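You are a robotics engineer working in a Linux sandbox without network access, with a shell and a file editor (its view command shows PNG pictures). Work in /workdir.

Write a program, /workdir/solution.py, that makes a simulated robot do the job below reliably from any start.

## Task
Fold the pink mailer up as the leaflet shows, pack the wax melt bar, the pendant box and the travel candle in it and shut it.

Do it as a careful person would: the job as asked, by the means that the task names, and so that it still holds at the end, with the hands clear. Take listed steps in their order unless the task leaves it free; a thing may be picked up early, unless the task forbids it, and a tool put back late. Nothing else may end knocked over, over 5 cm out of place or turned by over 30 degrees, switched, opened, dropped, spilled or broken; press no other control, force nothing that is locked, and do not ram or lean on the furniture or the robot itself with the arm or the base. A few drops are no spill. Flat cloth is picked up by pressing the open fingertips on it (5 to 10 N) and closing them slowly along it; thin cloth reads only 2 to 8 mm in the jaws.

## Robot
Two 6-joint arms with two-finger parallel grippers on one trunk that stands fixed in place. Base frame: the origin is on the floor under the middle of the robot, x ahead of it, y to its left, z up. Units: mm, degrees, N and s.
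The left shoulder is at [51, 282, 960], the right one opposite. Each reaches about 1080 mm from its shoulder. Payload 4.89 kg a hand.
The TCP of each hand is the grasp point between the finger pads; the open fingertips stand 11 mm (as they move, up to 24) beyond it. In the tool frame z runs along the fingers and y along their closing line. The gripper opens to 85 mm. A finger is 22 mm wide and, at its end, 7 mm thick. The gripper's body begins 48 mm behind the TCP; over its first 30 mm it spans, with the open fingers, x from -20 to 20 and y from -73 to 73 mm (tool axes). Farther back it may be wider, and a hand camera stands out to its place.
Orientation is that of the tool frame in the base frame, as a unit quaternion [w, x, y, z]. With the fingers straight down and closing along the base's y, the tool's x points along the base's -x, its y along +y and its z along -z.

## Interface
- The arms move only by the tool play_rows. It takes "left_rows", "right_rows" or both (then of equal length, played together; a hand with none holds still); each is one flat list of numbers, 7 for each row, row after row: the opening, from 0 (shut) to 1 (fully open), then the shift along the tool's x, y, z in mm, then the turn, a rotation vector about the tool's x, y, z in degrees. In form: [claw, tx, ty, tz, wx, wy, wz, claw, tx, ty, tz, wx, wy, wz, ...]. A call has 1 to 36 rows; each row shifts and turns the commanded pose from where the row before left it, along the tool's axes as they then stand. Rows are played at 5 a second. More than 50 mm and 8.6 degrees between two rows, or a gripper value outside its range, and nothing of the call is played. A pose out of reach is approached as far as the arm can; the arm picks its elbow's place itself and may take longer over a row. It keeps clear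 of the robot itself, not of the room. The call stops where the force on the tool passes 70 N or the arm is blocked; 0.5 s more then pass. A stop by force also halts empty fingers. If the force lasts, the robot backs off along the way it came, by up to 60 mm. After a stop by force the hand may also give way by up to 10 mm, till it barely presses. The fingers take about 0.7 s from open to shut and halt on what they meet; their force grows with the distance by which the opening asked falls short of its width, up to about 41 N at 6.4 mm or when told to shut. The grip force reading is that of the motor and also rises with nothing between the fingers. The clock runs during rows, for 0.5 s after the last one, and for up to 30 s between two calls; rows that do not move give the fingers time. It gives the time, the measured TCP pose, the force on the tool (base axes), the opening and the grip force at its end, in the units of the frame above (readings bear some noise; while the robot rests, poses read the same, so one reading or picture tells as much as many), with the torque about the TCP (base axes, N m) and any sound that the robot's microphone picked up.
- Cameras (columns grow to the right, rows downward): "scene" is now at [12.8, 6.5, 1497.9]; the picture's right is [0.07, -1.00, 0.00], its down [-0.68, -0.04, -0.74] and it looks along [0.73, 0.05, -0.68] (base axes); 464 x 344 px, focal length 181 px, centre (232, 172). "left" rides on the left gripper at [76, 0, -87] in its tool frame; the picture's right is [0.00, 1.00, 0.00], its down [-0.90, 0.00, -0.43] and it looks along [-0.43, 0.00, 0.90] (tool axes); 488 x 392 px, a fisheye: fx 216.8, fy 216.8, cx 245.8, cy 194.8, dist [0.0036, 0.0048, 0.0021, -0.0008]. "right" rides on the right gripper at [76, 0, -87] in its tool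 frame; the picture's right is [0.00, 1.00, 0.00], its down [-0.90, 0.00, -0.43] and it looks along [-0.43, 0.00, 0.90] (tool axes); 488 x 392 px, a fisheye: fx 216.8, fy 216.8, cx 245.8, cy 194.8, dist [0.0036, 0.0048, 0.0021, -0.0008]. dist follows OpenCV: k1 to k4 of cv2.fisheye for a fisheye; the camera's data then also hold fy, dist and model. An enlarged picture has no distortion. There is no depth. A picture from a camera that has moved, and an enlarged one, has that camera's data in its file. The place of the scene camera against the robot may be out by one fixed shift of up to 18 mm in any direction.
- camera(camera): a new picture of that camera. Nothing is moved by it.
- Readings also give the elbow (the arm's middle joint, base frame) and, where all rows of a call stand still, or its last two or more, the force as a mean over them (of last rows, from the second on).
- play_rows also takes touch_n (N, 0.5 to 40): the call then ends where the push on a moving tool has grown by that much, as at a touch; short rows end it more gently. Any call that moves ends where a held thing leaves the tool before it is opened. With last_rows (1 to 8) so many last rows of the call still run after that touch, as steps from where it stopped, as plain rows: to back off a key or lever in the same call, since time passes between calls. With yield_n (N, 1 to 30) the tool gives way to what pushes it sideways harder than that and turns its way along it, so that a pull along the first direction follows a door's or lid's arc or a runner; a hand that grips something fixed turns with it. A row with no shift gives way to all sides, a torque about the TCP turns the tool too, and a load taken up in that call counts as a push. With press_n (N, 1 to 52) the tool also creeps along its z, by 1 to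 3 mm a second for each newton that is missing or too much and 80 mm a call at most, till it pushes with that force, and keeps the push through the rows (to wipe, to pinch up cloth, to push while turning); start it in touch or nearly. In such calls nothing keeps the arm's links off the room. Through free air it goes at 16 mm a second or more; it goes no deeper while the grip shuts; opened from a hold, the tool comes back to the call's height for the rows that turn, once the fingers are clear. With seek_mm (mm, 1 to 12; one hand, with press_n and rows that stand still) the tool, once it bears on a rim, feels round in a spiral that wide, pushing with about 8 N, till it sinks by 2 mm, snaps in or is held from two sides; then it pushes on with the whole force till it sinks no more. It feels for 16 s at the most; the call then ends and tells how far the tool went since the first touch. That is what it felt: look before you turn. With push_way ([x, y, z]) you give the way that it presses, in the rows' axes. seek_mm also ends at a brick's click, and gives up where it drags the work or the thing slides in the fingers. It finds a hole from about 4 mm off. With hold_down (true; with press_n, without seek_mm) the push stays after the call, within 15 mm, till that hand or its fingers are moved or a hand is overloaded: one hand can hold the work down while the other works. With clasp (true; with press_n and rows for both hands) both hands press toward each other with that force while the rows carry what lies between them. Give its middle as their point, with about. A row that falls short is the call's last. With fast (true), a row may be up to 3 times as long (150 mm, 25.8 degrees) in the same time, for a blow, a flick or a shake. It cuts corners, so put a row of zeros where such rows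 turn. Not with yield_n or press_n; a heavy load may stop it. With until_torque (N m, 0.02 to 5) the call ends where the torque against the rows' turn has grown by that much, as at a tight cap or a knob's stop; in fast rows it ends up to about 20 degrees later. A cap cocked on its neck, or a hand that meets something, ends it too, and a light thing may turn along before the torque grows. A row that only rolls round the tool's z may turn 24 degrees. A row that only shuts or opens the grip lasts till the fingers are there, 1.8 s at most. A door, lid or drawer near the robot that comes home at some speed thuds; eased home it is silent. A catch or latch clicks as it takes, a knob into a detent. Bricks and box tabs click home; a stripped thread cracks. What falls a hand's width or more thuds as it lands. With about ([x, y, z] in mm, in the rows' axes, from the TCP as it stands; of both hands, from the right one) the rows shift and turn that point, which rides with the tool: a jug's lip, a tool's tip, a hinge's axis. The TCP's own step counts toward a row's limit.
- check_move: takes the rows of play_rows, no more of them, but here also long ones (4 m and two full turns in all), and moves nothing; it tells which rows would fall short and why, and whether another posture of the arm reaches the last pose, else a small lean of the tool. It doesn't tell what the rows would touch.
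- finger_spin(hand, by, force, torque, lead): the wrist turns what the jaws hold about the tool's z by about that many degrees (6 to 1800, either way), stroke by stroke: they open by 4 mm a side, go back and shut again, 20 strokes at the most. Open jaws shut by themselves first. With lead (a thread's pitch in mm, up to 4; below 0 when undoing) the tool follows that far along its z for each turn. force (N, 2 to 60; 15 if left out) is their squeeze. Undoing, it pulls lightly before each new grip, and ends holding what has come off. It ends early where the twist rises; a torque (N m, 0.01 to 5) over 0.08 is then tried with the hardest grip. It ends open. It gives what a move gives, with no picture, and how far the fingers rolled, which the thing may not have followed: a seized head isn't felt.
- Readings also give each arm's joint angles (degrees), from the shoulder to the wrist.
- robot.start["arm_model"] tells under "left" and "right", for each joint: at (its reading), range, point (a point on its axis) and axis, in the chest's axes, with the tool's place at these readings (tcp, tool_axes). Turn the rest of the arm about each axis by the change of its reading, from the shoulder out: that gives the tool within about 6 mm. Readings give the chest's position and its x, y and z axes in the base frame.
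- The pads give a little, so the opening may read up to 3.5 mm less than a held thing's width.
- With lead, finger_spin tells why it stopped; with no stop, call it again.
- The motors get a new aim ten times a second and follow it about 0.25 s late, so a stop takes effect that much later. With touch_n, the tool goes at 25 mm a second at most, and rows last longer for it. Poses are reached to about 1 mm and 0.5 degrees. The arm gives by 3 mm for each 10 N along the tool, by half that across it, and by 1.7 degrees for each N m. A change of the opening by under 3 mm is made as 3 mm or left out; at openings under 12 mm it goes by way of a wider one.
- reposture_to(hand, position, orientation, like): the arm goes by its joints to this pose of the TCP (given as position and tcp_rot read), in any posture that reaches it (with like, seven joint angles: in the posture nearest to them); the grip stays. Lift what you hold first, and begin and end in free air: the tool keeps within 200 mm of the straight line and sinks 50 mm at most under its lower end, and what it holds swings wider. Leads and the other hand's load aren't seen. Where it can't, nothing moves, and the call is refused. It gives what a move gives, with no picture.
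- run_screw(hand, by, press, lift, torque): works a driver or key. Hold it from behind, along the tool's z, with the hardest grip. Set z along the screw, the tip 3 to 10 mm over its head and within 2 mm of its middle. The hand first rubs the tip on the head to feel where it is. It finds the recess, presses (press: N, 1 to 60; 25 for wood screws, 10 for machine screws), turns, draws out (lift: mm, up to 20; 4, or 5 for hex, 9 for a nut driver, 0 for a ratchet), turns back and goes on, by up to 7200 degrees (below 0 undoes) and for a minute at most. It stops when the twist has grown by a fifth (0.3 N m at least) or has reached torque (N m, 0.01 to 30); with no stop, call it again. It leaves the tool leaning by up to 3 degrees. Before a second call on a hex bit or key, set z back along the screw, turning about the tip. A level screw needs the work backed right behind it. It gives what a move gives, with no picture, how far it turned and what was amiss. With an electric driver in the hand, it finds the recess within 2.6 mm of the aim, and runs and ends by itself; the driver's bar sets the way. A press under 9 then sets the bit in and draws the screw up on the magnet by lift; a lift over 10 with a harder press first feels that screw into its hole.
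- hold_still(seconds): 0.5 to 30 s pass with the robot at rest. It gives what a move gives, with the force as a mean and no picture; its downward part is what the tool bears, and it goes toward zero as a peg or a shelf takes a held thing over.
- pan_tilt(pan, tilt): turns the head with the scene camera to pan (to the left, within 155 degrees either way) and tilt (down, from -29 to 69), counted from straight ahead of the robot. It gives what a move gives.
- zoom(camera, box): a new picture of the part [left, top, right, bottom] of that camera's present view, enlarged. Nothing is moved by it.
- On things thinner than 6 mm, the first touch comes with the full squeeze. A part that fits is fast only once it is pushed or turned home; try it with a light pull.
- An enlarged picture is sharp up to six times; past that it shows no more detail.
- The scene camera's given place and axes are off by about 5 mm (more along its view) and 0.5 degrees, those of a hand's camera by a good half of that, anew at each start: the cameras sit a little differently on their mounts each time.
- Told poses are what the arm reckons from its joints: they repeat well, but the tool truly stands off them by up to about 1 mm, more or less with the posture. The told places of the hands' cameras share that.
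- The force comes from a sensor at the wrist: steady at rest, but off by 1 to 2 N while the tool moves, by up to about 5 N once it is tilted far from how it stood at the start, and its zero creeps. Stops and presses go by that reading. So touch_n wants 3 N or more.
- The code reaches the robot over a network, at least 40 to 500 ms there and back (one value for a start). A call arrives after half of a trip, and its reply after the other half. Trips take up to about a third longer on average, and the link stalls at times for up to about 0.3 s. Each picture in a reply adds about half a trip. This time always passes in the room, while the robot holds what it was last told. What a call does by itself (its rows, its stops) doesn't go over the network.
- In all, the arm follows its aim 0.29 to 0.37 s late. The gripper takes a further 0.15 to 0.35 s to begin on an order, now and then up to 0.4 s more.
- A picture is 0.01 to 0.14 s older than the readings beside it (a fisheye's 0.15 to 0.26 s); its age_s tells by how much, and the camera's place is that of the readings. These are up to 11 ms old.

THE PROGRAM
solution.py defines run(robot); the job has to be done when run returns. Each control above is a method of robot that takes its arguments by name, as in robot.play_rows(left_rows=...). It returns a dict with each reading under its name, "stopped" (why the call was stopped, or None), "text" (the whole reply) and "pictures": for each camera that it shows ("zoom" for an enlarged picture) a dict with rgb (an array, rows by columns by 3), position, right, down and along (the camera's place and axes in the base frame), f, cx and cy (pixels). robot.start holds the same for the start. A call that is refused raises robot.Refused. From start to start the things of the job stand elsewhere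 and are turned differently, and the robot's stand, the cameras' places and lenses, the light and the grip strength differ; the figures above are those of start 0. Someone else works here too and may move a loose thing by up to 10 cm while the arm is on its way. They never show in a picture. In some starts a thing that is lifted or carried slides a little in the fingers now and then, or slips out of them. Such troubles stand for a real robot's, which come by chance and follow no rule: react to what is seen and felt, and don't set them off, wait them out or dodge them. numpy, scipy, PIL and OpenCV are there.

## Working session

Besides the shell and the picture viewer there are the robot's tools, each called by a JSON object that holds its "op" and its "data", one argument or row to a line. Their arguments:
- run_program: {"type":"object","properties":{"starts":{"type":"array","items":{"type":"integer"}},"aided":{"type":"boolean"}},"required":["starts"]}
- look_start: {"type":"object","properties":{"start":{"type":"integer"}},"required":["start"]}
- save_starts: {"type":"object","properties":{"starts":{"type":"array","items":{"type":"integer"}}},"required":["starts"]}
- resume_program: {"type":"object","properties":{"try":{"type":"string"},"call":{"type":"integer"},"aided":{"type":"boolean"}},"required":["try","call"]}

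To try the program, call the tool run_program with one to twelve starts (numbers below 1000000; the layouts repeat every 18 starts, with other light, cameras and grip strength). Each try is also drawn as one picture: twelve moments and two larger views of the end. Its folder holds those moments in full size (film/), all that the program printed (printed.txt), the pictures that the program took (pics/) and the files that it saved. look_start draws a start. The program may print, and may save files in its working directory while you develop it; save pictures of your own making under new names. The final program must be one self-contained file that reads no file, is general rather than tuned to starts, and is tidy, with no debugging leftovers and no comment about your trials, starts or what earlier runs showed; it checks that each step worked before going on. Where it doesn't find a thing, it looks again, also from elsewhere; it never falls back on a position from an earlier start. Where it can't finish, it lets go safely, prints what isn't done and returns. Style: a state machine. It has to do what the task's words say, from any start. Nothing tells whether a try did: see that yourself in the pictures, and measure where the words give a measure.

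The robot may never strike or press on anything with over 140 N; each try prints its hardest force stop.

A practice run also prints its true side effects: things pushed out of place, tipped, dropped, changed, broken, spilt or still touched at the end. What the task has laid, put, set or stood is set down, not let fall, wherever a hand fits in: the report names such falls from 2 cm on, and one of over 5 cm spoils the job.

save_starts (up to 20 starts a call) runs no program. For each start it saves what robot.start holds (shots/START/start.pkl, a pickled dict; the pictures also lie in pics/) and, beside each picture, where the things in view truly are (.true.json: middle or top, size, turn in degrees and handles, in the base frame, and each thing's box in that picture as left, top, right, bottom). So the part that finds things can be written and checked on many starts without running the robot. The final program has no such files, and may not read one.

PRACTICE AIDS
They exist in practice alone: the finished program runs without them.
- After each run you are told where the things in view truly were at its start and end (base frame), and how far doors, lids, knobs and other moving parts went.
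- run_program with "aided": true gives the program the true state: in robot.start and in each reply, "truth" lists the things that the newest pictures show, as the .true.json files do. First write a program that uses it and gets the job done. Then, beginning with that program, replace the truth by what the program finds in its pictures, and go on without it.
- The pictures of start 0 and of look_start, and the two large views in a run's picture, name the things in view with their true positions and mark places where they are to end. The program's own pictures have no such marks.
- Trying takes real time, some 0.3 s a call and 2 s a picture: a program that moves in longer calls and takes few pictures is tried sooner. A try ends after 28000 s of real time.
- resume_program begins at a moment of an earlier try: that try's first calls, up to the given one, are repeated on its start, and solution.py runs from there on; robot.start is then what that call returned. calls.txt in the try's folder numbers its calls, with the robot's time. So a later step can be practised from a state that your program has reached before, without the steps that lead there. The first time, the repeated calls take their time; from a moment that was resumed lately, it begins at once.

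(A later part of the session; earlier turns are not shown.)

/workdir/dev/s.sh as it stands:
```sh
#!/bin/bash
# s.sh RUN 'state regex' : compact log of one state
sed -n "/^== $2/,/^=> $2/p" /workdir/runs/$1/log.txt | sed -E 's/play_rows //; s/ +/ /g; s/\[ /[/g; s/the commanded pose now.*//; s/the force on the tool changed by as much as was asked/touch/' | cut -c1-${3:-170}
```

```bash
cd /workdir; ls; cat dev/build.sh; wc -l src/*
```

```text
__pycache__
dev
pics
runs
shots
solution.py
solution_050.py
solution_055.py
solution_070.py
src
src_040
src_041
src_043
src_047
src_050
src_055
src_068
src_070
start0
view
#!/bin/bash
# build.sh [shim]: writes solution.py
cd /workdir; cat src/[a-e]_*.py > src/main.txt; cp src/main.txt solution.py
if [ -n "$1" ]; then cat dev/shim.py >> solution.py; for x in "${@:2}"; do echo "$x" >> solution.py; done; fi
python3 -m py_compile solution.py && wc -l solution.py
   178 src/a_geometry.py
   246 src/b_vision.py
    33 src/c_items.py
   328 src/d_arm.py
   687 src/e_job.py
  1472 src/main.txt
  2944 total
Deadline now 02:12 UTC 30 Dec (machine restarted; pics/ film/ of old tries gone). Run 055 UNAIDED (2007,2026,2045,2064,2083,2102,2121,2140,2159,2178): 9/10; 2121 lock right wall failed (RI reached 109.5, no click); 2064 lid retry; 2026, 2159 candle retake
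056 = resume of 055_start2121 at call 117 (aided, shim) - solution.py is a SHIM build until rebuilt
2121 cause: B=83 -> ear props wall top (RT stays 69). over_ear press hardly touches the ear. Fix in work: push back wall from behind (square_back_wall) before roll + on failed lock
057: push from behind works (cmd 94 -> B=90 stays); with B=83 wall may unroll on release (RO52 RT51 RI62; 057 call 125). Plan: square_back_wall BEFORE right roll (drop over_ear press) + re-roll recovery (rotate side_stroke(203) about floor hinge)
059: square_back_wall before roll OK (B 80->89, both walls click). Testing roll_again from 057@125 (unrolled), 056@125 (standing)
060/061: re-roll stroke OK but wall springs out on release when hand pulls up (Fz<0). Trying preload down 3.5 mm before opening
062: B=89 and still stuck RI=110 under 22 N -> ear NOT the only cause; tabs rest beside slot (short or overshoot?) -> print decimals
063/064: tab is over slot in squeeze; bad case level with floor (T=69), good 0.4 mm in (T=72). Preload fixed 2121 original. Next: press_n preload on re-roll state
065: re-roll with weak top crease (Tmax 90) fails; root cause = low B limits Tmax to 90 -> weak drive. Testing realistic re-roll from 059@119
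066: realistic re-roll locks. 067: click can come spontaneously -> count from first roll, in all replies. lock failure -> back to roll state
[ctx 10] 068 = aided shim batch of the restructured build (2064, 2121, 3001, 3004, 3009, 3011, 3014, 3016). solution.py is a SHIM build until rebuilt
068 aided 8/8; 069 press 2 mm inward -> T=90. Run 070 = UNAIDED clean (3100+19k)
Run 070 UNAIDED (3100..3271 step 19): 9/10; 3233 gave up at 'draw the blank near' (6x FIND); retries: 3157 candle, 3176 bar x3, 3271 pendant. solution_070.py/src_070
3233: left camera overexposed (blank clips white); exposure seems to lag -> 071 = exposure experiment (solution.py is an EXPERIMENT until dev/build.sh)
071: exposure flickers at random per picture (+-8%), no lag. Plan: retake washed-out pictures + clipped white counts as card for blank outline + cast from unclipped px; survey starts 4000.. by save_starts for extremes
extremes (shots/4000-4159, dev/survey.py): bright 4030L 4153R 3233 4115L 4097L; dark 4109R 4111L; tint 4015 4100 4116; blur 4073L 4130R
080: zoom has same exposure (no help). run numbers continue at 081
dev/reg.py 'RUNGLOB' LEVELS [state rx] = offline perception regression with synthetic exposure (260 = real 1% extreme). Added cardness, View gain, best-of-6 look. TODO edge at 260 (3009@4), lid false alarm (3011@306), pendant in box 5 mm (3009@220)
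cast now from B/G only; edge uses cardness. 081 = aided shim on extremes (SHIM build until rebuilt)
```

```bash
cd /workdir; dev/s.sh 081_start4109 'take the pend' 230 | head -70; echo; dev/s.sh 081_start4015 'take the bar' 230 | head -50
```

```text
== take the pendant box (after call 200)
 201 551s r 14r tips[130.7 -339.5 229.8] F[-0.3 -0.1 0.6] gap 84.7 grip 0 | melt[5. -53. 11.]0t0 box[147. -284. 12.]-73t0 candle[67. -314. 12.]-63t0
 202 551s camera | melt[5. -53. 11.]0t0 box[147. -284. 12.]-73t0 candle[67. -314. 12.]-63t0
 search [839.8 -116.3 743.5] -73 score 0.97
 align [842.7 -114.8 743.6] -74.2 moved [2.9 1.4 0. ] share 0.97
 203 551s check_move | melt[5. -53. 11.]0t0 box[147. -284. 12.]-73t0 candle[67. -314. 12.]-63t0 every row is in reach
 204 555s r 12r tips[150.3 -281.2 94. ] F[-0.1 -0.4 0.6] gap 69.9 grip 0 | melt[5. -53. 11.]0t0 box[147. -284. 12.]-73t0 candle[67. -314. 12.]-63t0
 205 555s camera | melt[5. -53. 11.]0t0 box[147. -284. 12.]-73t0 candle[67. -314. 12.]-63t0
 search [839.6 -113.1 743.5] -74 score 0.98
 align [842.6 -116.5 743.5] -73.7 moved [3. -3.4 0. ] share 0.69
 206 555s check_move | melt[5. -53. 11.]0t0 box[147. -284. 12.]-73t0 candle[67. -314. 12.]-63t0 every row is in reach
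 207 557s r 3r tips[150.1 -282.6 39.4] F[-0.5 -0.3 0.7] gap 69.9 grip 0 | melt[5. -53. 11.]0t0 box[125. -305. 12.]-73t0 candle[67. -314. 12.]-63t0
 208 560s r 8r tips[150.1 -282.3 19.6] F[0.3 -0.2 1.9] gap 69.9 grip 0 touch_n=6 | melt[5. -53. 11.]0t0 box[125. -305. 12.]-73t0 candle[67. -314. 12.]-63t0 stopped in row 8 (right hand): touch; 
 209 562s r 6r tips[150.2 -282.3 19.3] F[-0.1 -0.4 5.7] gap 70.3 grip 2 press_n=6 | melt[5. -53. 11.]0t0 box[125. -305. 12.]-73t0 candle[67. -314. 12.]-63t0
 210 564s r 4r tips[150. -283.3 93.3] F[0. -0.5 0.3] gap 69.9 grip 0 | melt[5. -53. 11.]0t0 box[125. -305. 12.]-73t0 candle[67. -314. 12.]-63t0
 211 564s camera | melt[5. -53. 11.]0t0 box[125. -305. 12.]-73t0 candle[67. -314. 12.]-63t0
 search [819. -133.8 743.5] -74 score 0.98
 align [819.7 -133.8 743.5] -73.8 moved [0.7 0.1 0. ] share 0.73
=> take the pendant box: False 564s real 1605 melt[5. -53. 11.]0t0 box[125. -305. 12.]-73t0 candle[67. -314. 12.]-63t0 box [696. 170.] 0 z741 t0 err [0.5 -1.6 -0.5] -0.8
== take the pendant box (after call 211)
 212 568s r 12r tips[130.1 -341. 229.3] F[-0.2 -0.2 0.2] gap 84.7 grip 0 | melt[5. -53. 11.]0t0 box[125. -305. 12.]-73t0 candle[67. -314. 12.]-63t0
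 213 568s camera | melt[5. -53. 11.]0t0 box[125. -305. 12.]-73t0 candle[67. -314. 12.]-63t0
 search [817.1 -135.9 743.5] -73 score 0.97
 align [819.5 -135.4 743.5] -73.4 moved [2.5 0.5 0. ] share 1.00
 214 568s check_move | melt[5. -53. 11.]0t0 box[125. -305. 12.]-73t0 candle[67. -314. 12.]-63t0 every row is in reach
 215 572s r 12r tips[126.8 -303. 94.4] F[0.1 -0.5 0.6] gap 69.9 grip 0 | melt[5. -53. 11.]0t0 box[125. -305. 12.]-73t0 candle[67. -314. 12.]-63t0
 216 572s camera | melt[5. -53. 11.]0t0 box[125. -305. 12.]-73t0 candle[67. -314. 12.]-63t0
 search [819.5 -135.4 743.5] -73 score 0.98
 align [820.4 -138.2 743.5] -73.7 moved [0.8 -2.7 0. ] share 0.69
 217 572s check_move | melt[5. -53. 11.]0t0 box[125. -305. 12.]-73t0 candle[67. -314. 12.]-63t0 every row is in reach
 218 574s r 3r tips[128.3 -305.2 38.9] F[-0.1 -0.4 0.7] gap 69.9 grip 0 | melt[5. -53. 11.]0t0 box[125. -305. 12.]-73t0 candle[67. -314. 12.]-63t0
 219 576s r 8r tips[128. -305.4 20.7] F[0.4 -0.1 1.7] gap 69.9 grip 0 touch_n=6 | melt[5. -53. 11.]0t0 box[125. -305. 12.]-73t0 candle[67. -314. 12.]-63t0 stopped in row 8 (right hand): touch; 
 220 578s r 6r tips[128.3 -304.9 20.5] F[-0.6 -0.4 5.7] gap 70.7 grip 2 press_n=6 | melt[5. -53. 11.]0t0 box[125. -305. 12.]-73t0 candle[67. -314. 12.]-63t0
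 221 580s r 4r tips[127.4 -305.2 92.4] F[-0.1 -0.3 0.1] gap 69.9 grip 0 | melt[5. -53. 11.]0t0 box[125. -305. 12.]-73t0 candle[67. -314. 12.]-63t0
 222 580s camera | melt[5. -53. 11.]0t0 box[125. -305. 12.]-73t0 candle[67. -314. 12.]-63t0
 search [819. -133.4 743.5] -74 score 0.98
 align [820.1 -136.9 743.4] -73.4 moved [1.1 -3.5 -0.1] share 0.61
 223 582s r 4r tips[137.6 -300.3 32.2] F[0. -0.7 1. ] gap 69.9 grip 0 | melt[5. -53. 11.]0t0 box[125. -305. 12.]-73t0 candle[67. -314. 12.]-63t0
 224 586s r 12r tips[137.3 -300.6 15.6] F[0.1 -0.6 0.8] gap 69.9 grip 0 touch_n=3 | melt[5. -53. 11.]0t0 box[125. -305. 12.]-73t0 candle[67. -314. 12.]-63t0
 225 588s r 8r tips[158.9 -293.9 15.5] F[-0.4 -0.4 0.8] gap 69.9 grip 0 | melt[5. -53. 11.]0t0 box[144. -300. 12.]-74t0 candle[67. -314. 12.]-63t0
 226 590s r 5r tips[158.9 -294.2 105.4] F[-0.3 -0.6 0.5] gap 69.9 grip 0 | melt[5. -53. 11.]0t0 box[144. -300. 12.]-74t0 candle[67. -314. 12.]-63t0
=> take the pendant box: False 590s real 1677 melt[5. -53. 11.]0t0 box[144. -300. 12.]-74t0 candle[67. -314. 12.]-63t0 box [696. 170.] 0 z741 t0 err [0.5 -1.6 -0.5] -0.8
== take the pendant box (after call 226)
 227 593s r 12r tips[130.1 -339.9 229.6] F[0.1 -0.5 0.2] gap 84.7 grip 0 | melt[5. -53. 11.]0t0 box[144. -300. 12.]-74t0 candle[67. -314. 12.]-63t0
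 228 593s camera | melt[5. -53. 11.]0t0 box[144. -300. 12.]-74t0 candle[67. -314. 12.]-63t0
 search [837.1 -131.2 743.5] -73 score 0.98
 align [839.1 -130.6 743.5] -74.7 moved [1.9 0.6 0. ] share 0.98
 229 593s check_move | melt[5. -53. 11.]0t0 box[144. -300. 12.]-74t0 candle[67. -314. 12.]-63t0 every row is in reach
 230 598s r 12r tips[146.8 -296.6 94.4] F[-0.1 -0.7 0.5] gap 69.9 grip 0 | melt[5. -53. 11.]0t0 box[144. -300. 12.]-74t0 candle[67. -314. 12.]-63t0
 231 598s camera | melt[5. -53. 11.]0t0 box[144. -300. 12.]-74t0 candle[67. -314. 12.]-63t0
 search [838.4 -128.2 743.5] -75 score 0.98
 align [838.7 -130.3 743.4] -74.8 moved [0.3 -2. -0.1] share 0.72
 232 598s check_move | melt[5. -53. 11.]0t0 box[144. -300. 12.]-74t0 candle[67. -314. 12.]-63t0 every row is in reach
 233 600s r 3r tips[146.8 -296.9 39.4] F[-0.1 -0.3 0.8] gap 69.9 grip 0 | melt[5. -53. 11.]0t0 box[144. -300. 12.]-74t0 candle[67. -314. 12.]-63t0
 234 602s r 8r tips[147.2 -296.9 9. ] F[-0.1 -0.7 1.5] gap 69.9 grip 0 touch_n=6 | melt[5. -53. 11.]0t0 box[144. -300. 12.]-74t0 candle[67. -314. 12.]-63t0
 235 605s r 11r tips[146.7 -296.5 3.8] F[-0.1 -0.2 1.1] gap 69.9 grip 0 touch_n=3.5 | melt[5. -53. 11.]0t0 box[144. -300. 12.]-74t0 candle[67. -314. 12.]-63t0 stopped in row 8 (right hand): touch; 
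 236 606s r 1r tips[146.1 -296.4 9.4] F[0.2 -0.6 0.5] gap 69.9 grip 0 | melt[5. -53. 11.]0t0 box[144. -300. 12.]-74t0 candle[67. -314. 12.]-63t0
 237 607s r 1r tips[146.1 -296.5 4. ] F[0.1 -0.6 0.6] gap 45.6 grip 7 | melt[5. -53. 11.]0t0 box[143. -300. 12.]-75t0 candle[67. -314. 12.]-63t0
 238 608s r 2r tips[146. -296.5 3.9] F[0.1 -0.4 0.6] gap 45.6 grip 7 | melt[5. -53. 11.]0t0 box[143. -300. 12.]-75t0 candle[67. -314. 12.]-63t0
 239 610s r 4r tips[146.6 -296.9 38.4] F[-0.1 -0.4 0.1] gap 45.6 grip 7 | melt[5. -53. 11.]0t0 box[143. -301. 46.]-75t0 candle[67. -314. 12.]-63t0
=> take the pendant box: True 610s real 1735 melt[5. -53. 11.]0t0 box[143. -301. 46.]-75t0 candle[67. -314. 12.]-63t0 box [696. 170.] 0 z741 t0 err [0.5 -1.6 -0.5] -0.8
```

```bash
cd /workdir; cat src/e_job.py
```

```text
# ---------------------------------------------------------------------------------------------
# The job: each step gives True if it worked, False to be tried again, or a step to go back to
# ---------------------------------------------------------------------------------------------

RIGHT_SHOULDER = np.array([51.0, -282.0, 960.0])
FOLDING_BAND = (150.0, 245.0)  # the base's y, where both arms reach all folds
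PACKING_Y = 170.0
TRAY_FLOOR = 4.0
HOVER = 90.0
CLEARANCE = 12.0  # between a thing and each open finger
ENTRY = -8.0  # the v at which the right hand passes the left one's body
ROOM = 73.5  # how far to each side things may lie and leave room for the lid's wings
SIDE_PANELS = ("outer", "top", "inner")
FIND, SHUT_LID = "find the blank", "shut the lid"
ROLL = {side: f"roll the {name} side wall over" for side, name in NAMES.items()}


class Job:
    def __init__(self, robot):
        self.arms = {side: Arm(robot, side) for side in (LEFT, RIGHT)}
        self.left, self.right = self.arms[LEFT], self.arms[RIGHT]
        self.box = None  # the mailer's frame
        self.folds = {}
        self.calibrated = False
        self.edge_view = None  # shows the table's front edge
        self.goal = None  # where the blank is to lie for folding
        self.pinching = None  # the side whose hand pinches the front wall
        self.lean = 0.0  # of the right hand, about its closing line, with what it carries
        self.places = {}  # of the things in the box, by name

    # -- finding the blank and drawing it to the table's edge --

    def spot_blank(self, view, regions):
        """Before the cameras are calibrated, the blank may look higher or lower than it lies."""
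        looks = mailer_looks({})
        frame, score = max((search(view, looks, CARD, region, 6.0, steps(-180, 175, 5))
                            for region in regions), key=lambda match: match[1])
        frame, share = align([view], frame, looks, 0 if self.calibrated else 30,
                             reaches=(12, 8, 5, 3, 2, 2))
        found = score > 0.35 and share > 0.55
        if found:
            self.box = frame
        return found

    def find_blank(self):
        heights = [self.goal.origin[2]] if self.goal else steps(600, 900, 20)
        regions = [(Frame([750, 100, height], 0), 300, 500) for height in heights]
        for arm, shift in ((self.left, (0, 0)), (self.right, (0, 0)), (self.left, (60, 120)),
                           (self.left, (40, -240)), (self.right, (100, -100))):
            if self.spot_blank(arm.look(BASE, arm.aim.shifted(*shift).opened(1)), regions):
                return True
        return False

    def find_edge(self):
        """The camera stays over the table, so that it sees the top's edge and not the front."""
        for u, v in () if self.goal else ((-10, 0), (20, 130), (20, -130)):
            self.edge_view = self.left.look(Frame(self.box.origin, 0), tips_at(u, v, 260, DOWN, 1))
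            if not self.spot_blank(self.edge_view, [(self.box, 200, 200)]):
                return FIND
            # The blank is drawn away from the tray, if sideways at all.
            if self.choose_goal(np.clip(self.box.origin[1] + 20, *FOLDING_BAND)):
                break
        return self.goal is not None

    def choose_goal(self, y):
        """The front wall is to overhang the table's edge."""
        edge, strength = find_table_edge(self.edge_view, self.box.origin[2])
        found = strength > 0.22
        if found:
            self.goal = edge.shifted(62, y - edge.origin[1])
        return found

    def draw_blank(self, tolerance):
        """The open fingertips press on the blank and slide it."""
        left = self.left
        for drawn in range(6):
            view = left.look(self.box, tips_at(15, 0, 200, DOWN, 1))
            if not self.spot_blank(view, [(self.box, 200, 200)]):
                return FIND
            u, v, _ = self.goal.to_local(self.box.origin)
            askew = wrap(self.goal.yaw - self.box.yaw)
            if (drawn or self.calibrated) and max(abs(u), abs(v) / 3, 1.5 * abs(askew)) < tolerance:
                return True
            left.move(self.box, tips_at(15, 0, 50, DOWN, 1), tips_at(15, 0, 25, DOWN, 1))
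            if not left.lower(45, 4, pace=2):
                return FIND
            left.stay(3, press_n=10)
            height = left.tips(BASE)[2] - CARD
            self.box, self.goal = self.box.at_height(height), self.goal.at_height(height)
            # The blank turns only while it slides, and then lags: a short way is made longer.
            shift = self.goal.origin - self.box.origin
            detour = 30 * Y * (np.linalg.norm(shift) < 50)
            halfway = Frame(self.box.origin + shift / 2 + detour, self.box.yaw + 0.7 * askew)
            beyond = Frame(self.goal.origin + 0.04 * shift, self.box.yaw + 1.25 * askew)
            held = left.here(self.box)
            left.move(BASE, halfway.pose_to_base(held), beyond.pose_to_base(held),
                      pace=8, turn_pace=2, press_n=10)
            left.move(BASE, left.aim.shifted(z=25))
            self.box = self.goal
        return False

    def calibrate(self):
        """Views of the blank from all round tell how the hand cameras sit and how they tint."""
        box, views = self.box.at_height(self.goal.origin[2]), []
        for side, arm in self.arms.items():
            views += [arm.look(box, overhead(side, roll)) for roll in (90, 10, -70)]
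            arm.move(box, parked(side).shifted(v=side * 60))
        box, share = align(views, box, mailer_looks({}), 0, [self.left.mount, self.right.mount])
        self.calibrated = share > 0.6
        if not self.calibrated:
            self.left.mount[:] = self.right.mount[:] = 0
            return FIND
        self.left.cast *= views[0].colour_cast()
        self.right.cast *= views[3].colour_cast()
        self.box = box
        self.choose_goal(self.goal.origin[1])
        return True

    # -- folding --

    def inspect(self, side):
        """Look down on the mailer and bring its frame up to date.

        With the walls up, one view tells little about v: there only a clear shift counts."""
        view = self.arms[side].look(self.box, overhead(side))
        frame, share = align([view], self.box, mailer_looks(self.folds))
        aside = frame.to_local(self.box.origin)[1]
        if share > 0.4:
            self.box = frame.shifted(v=aside) if "front" in self.folds and abs(aside) < 7 else frame
        return view

    def measure_fold(self, side, name):
        view = self.inspect(side)
        self.folds[name], _ = fold_angle(view, self.box, self.folds, name)
        return self.folds[name]

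    def slide_box(self, frame):
        """The hand that pinches the front wall slides the box."""
        arm = self.arms[self.pinching]
        arm.move(frame, arm.here(self.box), pace=6, turn_pace=1)
        self.box = frame

    def square_to_edge(self):
        """The side walls are to overhang the table's edge far enough for a finger."""
        square = self.goal.shifted(-45, self.goal.to_local(self.box.origin)[1])
        if abs(square.to_local(self.box.origin)[0]) > 3 or abs(wrap(square.yaw - self.box.yaw)) > 1.5:
            self.slide_box(square)

    def fold_back_wall(self):
        """Pressed on its overhang, the blank tips up so that the left finger gets under its far end."""
        left, right, box = self.left, self.right, self.box
        under = back_stroke(11)
        left.move(box, under.shifted(v=90, z=110), under.shifted(v=70))
        right.move(box, tips_at(-170, -150, 200, tool_axes(30), 0.6), flat_hold(-135, 55).shifted(v=-30),
                   flat_hold(-108, 6))
        right.move(box, flat_hold(-108, -12), pace=1.5)
        left.move(box, under, pace=15)
        right.move(box, flat_hold(-108, 6), pace=2)
        right.move(box, flat_hold(-100, 25), flat_hold(-27, 30), pace=10)
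        right.move(box, flat_hold(-27, 3), pace=3)
        right.hold_down(25)
        left.move(box, *map(back_stroke, steps(11, 170, 2)))
        left.wait(SETTING_TIME)
        left.move(box, *map(back_stroke, steps(168, 111, 3)))
        left.move(box, back_stroke(111).shifted(u=40), pace=5)
        left.move(box, tips_at(95, 180, 85, tool_axes(50, 70, -15)), parked(LEFT))
        right.move(box, flat_hold(-27, 18), pace=5)
        right.move(box, flat_hold(-177, 48).shifted(v=-55))
        self.folds = {"back": 95, "lid": LID_AT_REST, **both("back ear", -40)}
        if self.measure_fold(LEFT, "back") > 80:
            return True
        if self.folds["back"] > 20:
            return False
        self.folds = {}
        return FIND

    def fold_front_wall(self):
        """The right hand turns the wall up, keeps it, and draws the side walls over the table's edge."""
        right, box = self.right, self.box
        self.left.move(box, parked(LEFT))
        angle = self.folds.get("front", 0)
        first, upright = front_pinch(RIGHT, angle).opened(0.4), front_pinch(RIGHT)
        right.move(box, first.backed(70))
        right.move(box, first, pace=12)
        right.grip(0)
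        if right.holds_card():
            swing = [front_pinch(RIGHT, each) for each in steps(angle, 90, 3)]
            right.move(box, *swing, upright.shifted(z=4))
            right.lower(9, 4, pace=0.6)
            landed = box.pose_to_local(right.measured()).point[2]
            right.move(box, upright.shifted(z=landed + 0.7 - upright.point[2]), pace=5)
            self.folds["front"], self.pinching = 90, RIGHT
            self.square_to_edge()
        if right.holds_card():
            self.inspect(LEFT)
            return True
        self.pinching = None
        right.grip(0.4)
        right.move(BASE, right.aim.backed(70), pace=12)
        self.measure_fold(LEFT, "front")
        return False

    def take_over(self, side):
        """This side's hand pinches the front wall, and the other lets it go."""
        arm, pinch = self.arms[side], front_pinch(side)
        arm.move(self.box, parked(side), pinch.backed(110).opened(0.3))
        arm.move(self.box, pinch.opened(0.3), pace=15)
        arm.grip(0)
        if not arm.holds_card():
            self.unpinch(side)
            self.inspect(side)
            return False
        self.unpinch(-side)
        self.pinching = side
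        return True

    def unpinch(self, side):
        arm = self.arms[side]
        arm.grip(0.3)
        arm.move(BASE, arm.aim.backed(110), pace=15)
        arm.move(self.box, parked(side))

    def fold_front_ear(self, side):
        arm, box = self.arms[side], self.box
        first = front_ear_stroke(side, -20)
        arm.move(box, first.shifted(z=170), first.shifted(z=90))
        arm.move(box, first, pace=15)
        arm.move(box, *(front_ear_stroke(side, angle) for angle in steps(-20, 156, 5)))
        arm.wait(SETTING_TIME)
        arm.move(box, *(front_ear_stroke(side, angle) for angle in steps(156, 80, 7)))
        arm.move(box, front_ear_stroke(side, 80).shifted(v=side * 15, z=100), pace=12)
        self.folds["front ear", side] = 92
        return self.measure_fold(side, ("front ear", side)) > 72

    def fold_back_ear(self, side):
        arm, box = self.arms[side], self.box
        first = back_ear_stroke(side, -70)
        arm.move(box, parked(side), first.shifted(-20, side * 110, 90), first.backed(55))
        arm.move(box, first, pace=15)
        arm.move(box, *(back_ear_stroke(side, angle) for angle in steps(-70, 163, 5)))
        arm.wait(SETTING_TIME)
        arm.move(box, *(back_ear_stroke(side, angle, 14) for angle in steps(163, 80, 7.5)))
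        arm.move(box, back_ear_stroke(side, 80, 14).shifted(v=side * 15, z=100), pace=12)
        self.folds.update({"back": 88, ("back ear", side): 94})
        return self.measure_fold(side, ("back ear", side)) > 72

    def square_back_wall(self):
        """A back wall that leans out lifts its ears, and they would prop the side walls' tops up."""
        right, box, behind = self.right, self.box, back_push(70)
        way_in = [parked(RIGHT), behind.shifted(10, -130, 90), behind.shifted(10, -70)]
        right.move(box, *way_in)
        right.move(box, behind, pace=15)
        right.move(box, back_push(91.5), pace=1.5, touch_n=5)
        right.move(box, behind, pace=5)
        right.move(box, *reversed(way_in))

    def roll_side_wall(self, side):
        self.square_to_edge()
        if side == RIGHT:  # once locked, this wall keeps the back wall square for the other
            self.square_back_wall()
        return self.roll_again(side) if ("outer", side) in self.folds else self.roll_from_flat(side)

    def roll_from_flat(self, side):
        """The finger comes up from under the overhang, passes over the ears and goes down inside."""
        arm, box = self.arms[side], self.box
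        arm.clicks = 0
        under = side_stroke(side, 0).shifted(z=-16)
        arm.move(box, parked(side), under.shifted(-25, side * 70, 120), under.shifted(-25, side * 50))
        arm.move(box, under, pace=12)
        arm.move(box, *(side_stroke(side, total) for total in steps(0, 140, 4)),
                 *(side_stroke(side, 140, opening) for opening in steps(0, 0.6, 0.05)))
        arm.move(box, *(side_stroke(side, total, 0.6) for total in steps(140, 225, 2.5)))
        lies_flat = arm.look().shows_pink(box, [(-35, side * v, 0) for v in steps(170, 220, 10)]).all()
        if lies_flat:
            arm.move(BASE, arm.aim.shifted(z=120), pace=15)
            self.inspect(side)
        return not lies_flat

    def roll_again(self, side):
        """The jaws go astride a side wall that did not lock, however far it has sprung back."""
        arm, box = self.arms[side], self.box
        outer, _ = fold_angle(arm.look(box, overhead(side)), box, self.folds, ("outer", side))
        stroke = [side_raise(side, angle) for angle in steps(np.clip(outer, 30, 90), 90, 3)]
        arm.move(box, stroke[0].backed(90))
        arm.move(box, stroke[0], pace=10)
        arm.move(box, *stroke, *(side_stroke(side, total, 0.6) for total in steps(198, 225, 2.5)))
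        return True

    def lock_side_wall(self, side):
        """A hard squeeze brings the tabs over their slots, a push on the top clicks them home."""
        arm, box = self.arms[side], self.box
        arm.move(box, *(side_squeeze(side, gap) for gap in (47, 43, 39, 35, 31, 28, 28)), pace=10)
        arm.move(box, *(side_squeeze(side, gap) for gap in (22, 16, 0, 0, 0, 0, 0)))
        for wiggle in (0, 4, -4, 4, -4):  # frees tabs that stick on the floor
            arm.move(box, *[side_squeeze(side, 0).shifted(wiggle, 0, abs(wiggle))] * 2)
            if arm.reading("finger_gap") < 12:
                # The jaws feel where the wall is. Both arms give way to a push between them.
                felt = arm.tips(box)[1] + 0.3 * arm.reading("contact_force") @ box.axes[:, 1]
                box = self.box = box.shifted(v=felt - side * WALL_MIDDLE)
                arm.stay(4, press_n=8)  # so that the tabs sink in as the grip slackens
< truncated lines 301-360 >
....length == item.width else wrap(place.yaw - bearing, 180)
        frame = Frame(place.origin, bearing + askew)
        further = 3 * turn(Z, -askew) @ X
        opening = (item.width + 2 * CLEARANCE) / JAWS
        for lean in steps(0, 30, 1.5):
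            around = touching(np.zeros(3), Z, tool_axes(lean, 180 - askew), opening)
            if self.right.reaches(frame, around.backed(HOVER).shifted(*further), around.shifted(*further)):
                break
        self.lean = lean * np.cos(np.radians(askew))
        return frame, around

    def spot_nearby(self, item, frame, around):
        return spot(self.right.look(frame, around.backed(HOVER)), item, (frame, 130, 130))

    def take(self, item):
        right = self.right
        place = self.find_item(item)
        for _ in range(3):
            if place is None:
                return False
            frame, around = self.plan_grasp(item, place)
            place = self.spot_nearby(item, frame, around)
            if place and np.linalg.norm(place.origin - frame.origin) < 15:
                break
        else:
            return False
        frame, around = self.plan_grasp(item, place)
        right.move(frame, around.backed(35), pace=20)
        if not right.move(frame, around.backed(5), pace=4, touch_n=6):
            right.lower(13, 3.5, pace=1.2)
        # The fingers stop on the tray, on the table beside it, on its rim, or on a thing.
        stop = frame.pose_to_local(right.measured()).point[2] - around.point[2]
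        if stop > 8.5:
            self.make_room(item, frame, around)
            return False
        grasp = gripping(item, 0, 0, max(min(stop, 0), stop + 0.8 - item.held_at), around.axes)
        right.move(frame, grasp.opened(around.opening))
        right.grip(grasp.opening)
        right.stay(2)
        right.carrying = right.holds(item.width)
        if right.carrying:
            right.move(BASE, right.aim.backed(34), pace=10)
        if not right.carrying:
            right.grip(around.opening)
            right.move(frame, around.backed(HOVER))
        return right.carrying

    def make_room(self, item, frame, around):
        """If the thing lies where it was aimed at, it is moved away from what stopped a finger."""
        right = self.right
        unloaded = right.reading("torque")
        right.stay(6, press_n=6)
        away = -np.sign((right.reading("torque") - unloaded) @ frame.axes[:, 0])
        place = self.spot_nearby(item, frame, around)
        if place and np.linalg.norm(place.origin - frame.origin) < 6:
            frame = Frame(place.origin, frame.yaw)
            if not self.push_from_gap(item, frame, around, away):
                self.slide_by_top(item, frame, around, away)
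            right.move(BASE, right.aim.backed(HOVER), pace=20)

    def push_from_gap(self, item, frame, around, away):
        """A fingertip feels for the gap beside the thing and pushes from there."""
        for clearance in (2, 0.5, 3.5, -1, 5):
            level_with_top = around.shifted(0, away * (CLEARANCE - clearance), item.height)
            self.right.move(frame, level_with_top.shifted(z=12), pace=20)
            in_gap = not self.right.move(frame, level_with_top.shifted(z=-5), pace=1.5, touch_n=3)
            if in_gap:
                self.right.move(frame, level_with_top.shifted(0, away * 22, -5), pace=3)
                return True
            self.right.move(frame, self.right.here(frame).shifted(z=8), pace=4)
        return False

    def slide_by_top(self, item, frame, around, away):
        """The press is light, or the tray would slide along."""
        right, on_top = self.right, touching(item.height * Z, Z, around.axes)
        right.move(frame, on_top.backed(50), on_top.backed(8), pace=20)
        right.lower(16, 3)
        right.stay(3, press_n=2)
        right.move(frame, right.here(frame).shifted(v=away * 20), pace=3, press_n=2)

    def offset_in_hand(self, item, pose):
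        """How far the thing sits off the middle of the grip along the fingers' width."""
        foot = self.box.shifted(*pose.backed(-tip_reach(pose.opening)).point).shifted(z=-item.held_at)
        place = spot(self.right.look(self.box, pose), item, (foot, 30, 5), least_share=0.15)
        return foot.to_local(place.origin)[0] if place else 0.0

    def lay_in(self, item):
        """The knuckles fit between the side walls only near the middle, so things are set down there."""
        right, box = self.right, self.box
        axes = tool_axes(self.lean)
        start = right.here(box)
        beside = gripping(item, 0, -230, 36, axes)
        right.move(box, start.shifted(v=min(0, -250 - start.point[1])), beside, pace=30)
        if right.carrying:
            u = 2.5 - self.offset_in_hand(item, beside)
            v = item.end * 16 if item.end else (self.inner_edge(BAR) + self.inner_edge(PENDANT)) / 2
            entry, rest = gripping(item, u, ENTRY, CARD, axes), gripping(item, u, v, CARD, axes)
            right.carrying = right.holds(item.width)
        if right.carrying:
            right.move(box, beside.shifted(v=30, z=52), entry.shifted(z=85), pace=25)
        if right.carrying:
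            way_down = entry.shifted(z=30), rest.shifted(z=24), rest.shifted(z=16)
            if not right.move(box, *way_down, pace=5, touch_n=6):
                right.lower(22, 3.5)
            if right.carrying and right.here(box).point[2] > rest.point[2] + 35:
                right.move(box, entry.shifted(z=85), beside.shifted(v=30, z=52), pace=15)
                return False
            right.carrying = False
            right.grip((item.width + 8) / JAWS)
            self.leave_box()
        else:
            right.move(BASE, right.aim.shifted(z=100))
        return self.seen_in_box(item) or f"take the {item.name}"

    def leave_box(self):
        right = self.right
        risen = right.here(self.box).shifted(z=22)
        centred = risen.shifted(v=ENTRY - risen.point[1])
        right.move(self.box, risen, centred, pace=10)
        right.move(self.box, centred.shifted(-10, 0, 70), centred.shifted(-10, -30, 130), pace=25)

    def seen_in_box(self, item):
        """Note where this thing and those before it lie in the box; tell whether it is there."""
        view = self.inspect(RIGHT)
        for other in ITEMS[:ITEMS.index(item) + 1]:
            place = spot(view, other, (self.box.shifted(z=CARD), 35, 70))
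            if place:
                self.places[other.name] = place
        return place is not None

    def inner_edge(self, item):
        """The v of the side that a thing in the box turns to the middle."""
        place = self.places[item.name]
        askew = np.radians(wrap(place.yaw - self.box.yaw, 180))
        return self.box.to_local(place.origin)[1] - item.end * item.width / 2 / np.cos(askew)

    def push_aside(self, item):
        right, axes = self.right, tool_axes(4)
        wanted, further = ROOM - item.width, 1.0
        for _ in range(3):
            box = self.box
            u = box.to_local(self.places[item.name].origin)[0]
            entry = tips_at(u, ENTRY, 40, axes)
            behind = tips_at(u, self.inner_edge(item) - item.end * (PAD + 5), 14.5, axes)
            right.move(box, entry.shifted(-10, -30, 120), entry.shifted(-10, 0, 60), entry,
                       behind.shifted(z=20), pace=25)
            right.move(box, behind, pace=4, touch_n=5)
            right.move(box, tips_at(u, item.end * (wanted + further - PAD), 14.5, axes), pace=3)
            right.move(box, right.here(box).shifted(v=-item.end * 4))
            self.leave_box()
            if not self.seen_in_box(item):
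                break
            short = wanted - item.end * self.inner_edge(item)
            if short < 1.5:
                return True
            further += min(short, 2.5)
        return False

    # -- shutting --

    def fold_wing(self, side):
        arm, box = self.arms[side], self.box
        first = wing_stroke(side, -25)
        arm.move(box, parked(side), first.shifted(-50, side * 90, 60), first.shifted(0, side * 60, 40))
        arm.move(box, first, pace=15)
        arm.move(box, *(wing_stroke(side, angle) for angle in steps(-25, 156, 5)))
        arm.wait(SETTING_TIME)
        arm.move(box, *(wing_stroke(side, angle) for angle in steps(156, 75, 7.5)))
        arm.move(box, wing_stroke(side, 75).shifted(-10, side * 50, 40), pace=15)
        self.folds["wing", side] = 92
        return self.measure_fold(side, ("wing", side)) > 72

    def change_rim_hand(self):
        if not self.hold_rim(RIGHT):
            self.release_rim(RIGHT)
            return False
        self.release_rim(LEFT)
        return True

    def fold_tuck(self):
        """As the flap is folded, the lid is bent back so that it comes to rest wide open."""
        left, box = self.left, self.box
        first = tuck_pinch(LID_AT_REST, 0).opened(0.6)
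        left.move(box, parked(LEFT).shifted(z=60), first.backed(55).shifted(-40, 80), first.backed(55))
        left.move(box, first, pace=15)
        left.grip(0)
        pinched = left.holds_card()
        if pinched:
            left.move(box, *map(tuck_pinch, np.linspace(LID_AT_REST, -25, 25), np.linspace(0, 118, 25)))
            left.wait(SETTING_TIME)
            left.move(box, *map(tuck_pinch, np.linspace(-25, -20, 11), np.linspace(118, 68, 11)))
            self.folds["tuck"] = 66
        left.grip(0.5)
        left.move(BASE, left.aim.backed(50), pace=15)
        return pinched

    def shut_lid(self):
        left, box = self.left, self.box
        angles = np.concatenate([steps(LID_AT_REST, 63, 2), steps(64, 78, 1)])
        stroke = [lid_stroke(angle) for angle in angles if angle > min(self.folds["lid"], 80) - 6]
        left.move(box, stroke[0].shifted(-20, 0, 45), stroke[0].shifted(z=15))
        left.move(box, *stroke)
        left.move(box, *map(lid_stroke, steps(78, 98, 1.5)), touch_n=20)
        left.wait(SETTING_TIME)
        left.move(BASE, left.aim.shifted(z=24), pace=3)
        left.move(box, lid_stroke(90).shifted(z=185), pace=15)
        return self.lid_is_shut()

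    def lid_is_shut(self):
        """Seen level with the rim, a lid that is not shut stands out above it."""
        level = tips_at(0, 200, 118, tool_axes(75, 90, -90))
        view = self.left.look(self.box, level.shifted(z=130), level)
        self.left.move(self.box, tips_at(-20, 180, 250, tool_axes(20, 90, -90), 0.5))
        angles = steps(-20, 86, 1)
        edge = [outer_face({"back": 90, "lid": angle}, "lid", LID_HINGE + 90, 80)[0] for angle in angles]
        self.folds["lid"] = min(angles[view.shows_pink(self.box, edge)], default=90)
        return self.folds["lid"] == 90

    def clear_hands(self):
        self.release_rim(RIGHT)
        self.right.wait(3)
        if self.lid_is_shut():
            return True
        self.hold_rim(RIGHT)
        return SHUT_LID

    def back_away(self, side):
        """After a stop by force, the hand makes room and looks at the mailer again."""
        arm = self.arms[side]
        arm.move(BASE, arm.aim.backed(60), arm.aim.backed(60).shifted(z=100), pace=10)
        if not arm.carrying:
            self.inspect(side)

    def let_go(self):
        """Set down what is carried, open the hands and draw them back."""
        for arm in self.arms.values():
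            with suppress(Blocked, arm.robot.Refused):
                if arm.carrying:
                    arm.lower(120, 4, pace=4)
                arm.carrying = False
                arm.grip(min(1.0, arm.measured().opening + 0.2))
                arm.move(BASE, arm.aim.backed(90), pace=10)


# ---------------------------------------------------------------------------------------------
# The state machine
# ---------------------------------------------------------------------------------------------

def state(name, action, *arguments):
    return State(name, action, arguments)


def side_wall_states(side):
    return [state(ROLL[side], Job.roll_side_wall, side),
            state(f"lock the {NAMES[side]} side wall", Job.lock_side_wall, side)]


def item_states(item):
    states = [state(f"take the {item.name}", Job.take, item),
              state(f"lay the {item.name} in", Job.lay_in, item)]
    return states + [state(f"push the {item.name} aside", Job.push_aside, item)] * bool(item.end)


State = namedtuple("State", "name action arguments")
STATES = [
    state(FIND, Job.find_blank),
    state("find the table's edge", Job.find_edge),
    state("draw the blank near", Job.draw_blank, 20),
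    state("calibrate the cameras", Job.calibrate),
    state("draw the blank to the table's edge", Job.draw_blank, 4),
    state("fold the back wall", Job.fold_back_wall),
    state("fold the front wall", Job.fold_front_wall),
    state("fold the left back ear", Job.fold_back_ear, LEFT),
    state("fold the left front ear", Job.fold_front_ear, LEFT),
    state("pass the front wall to the left hand", Job.take_over, LEFT),
    state("fold the right back ear", Job.fold_back_ear, RIGHT),
    state("fold the right front ear", Job.fold_front_ear, RIGHT),
    *side_wall_states(RIGHT),
    state("pass the front wall to the right hand", Job.take_over, RIGHT),
    *side_wall_states(LEFT),
    state("set the box on the table", Job.set_on_table),
    *(each for item in ITEMS for each in item_states(item)),
    state("fold the right wing", Job.fold_wing, RIGHT),
    state("pass the rim to the right hand", Job.change_rim_hand),
    state("fold the left wing", Job.fold_wing, LEFT),
    state("fold the tuck flap", Job.fold_tuck),
    state(SHUT_LID, Job.shut_lid),
    state("clear the hands", Job.clear_hands),
]
TRIES = 6


def work(job, state, blocked):
    """Do a step. One stop by force in it counts as a failed try; a second one ends the job."""
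    try:
        return state.action(job, *state.arguments)
    except Blocked as trouble:
        if state.name in blocked or trouble.side == job.pinching:
            raise
        print(f"Was stopped while trying to {state.name}: {trouble}")
        blocked.add(state.name)
        job.back_away(trouble.side)
        return False


def run(robot):
    job = Job(robot)
    names = [state.name for state in STATES]
    failures, blocked = Counter(), set()
    index = 0
    while index < len(STATES) and max(failures.values(), default=0) < TRIES:
        name = names[index]
        try:
            outcome = work(job, STATES[index], blocked)
        except (Blocked, robot.Refused) as trouble:
            print(f"Could not {name}: {trouble}")
            break
        if outcome and not isinstance(outcome, str):
            index += 1
        else:
            failures[name] += 1
            print(f"Did not manage to {name} (try {failures[name]}).")
            index = names.index(outcome or name)
    if index < len(STATES):
        job.let_go()
        print("Not done: " + "; ".join(names[index:]) + ".")
    else:
        print("The mailer is folded, packed and shut.")
```

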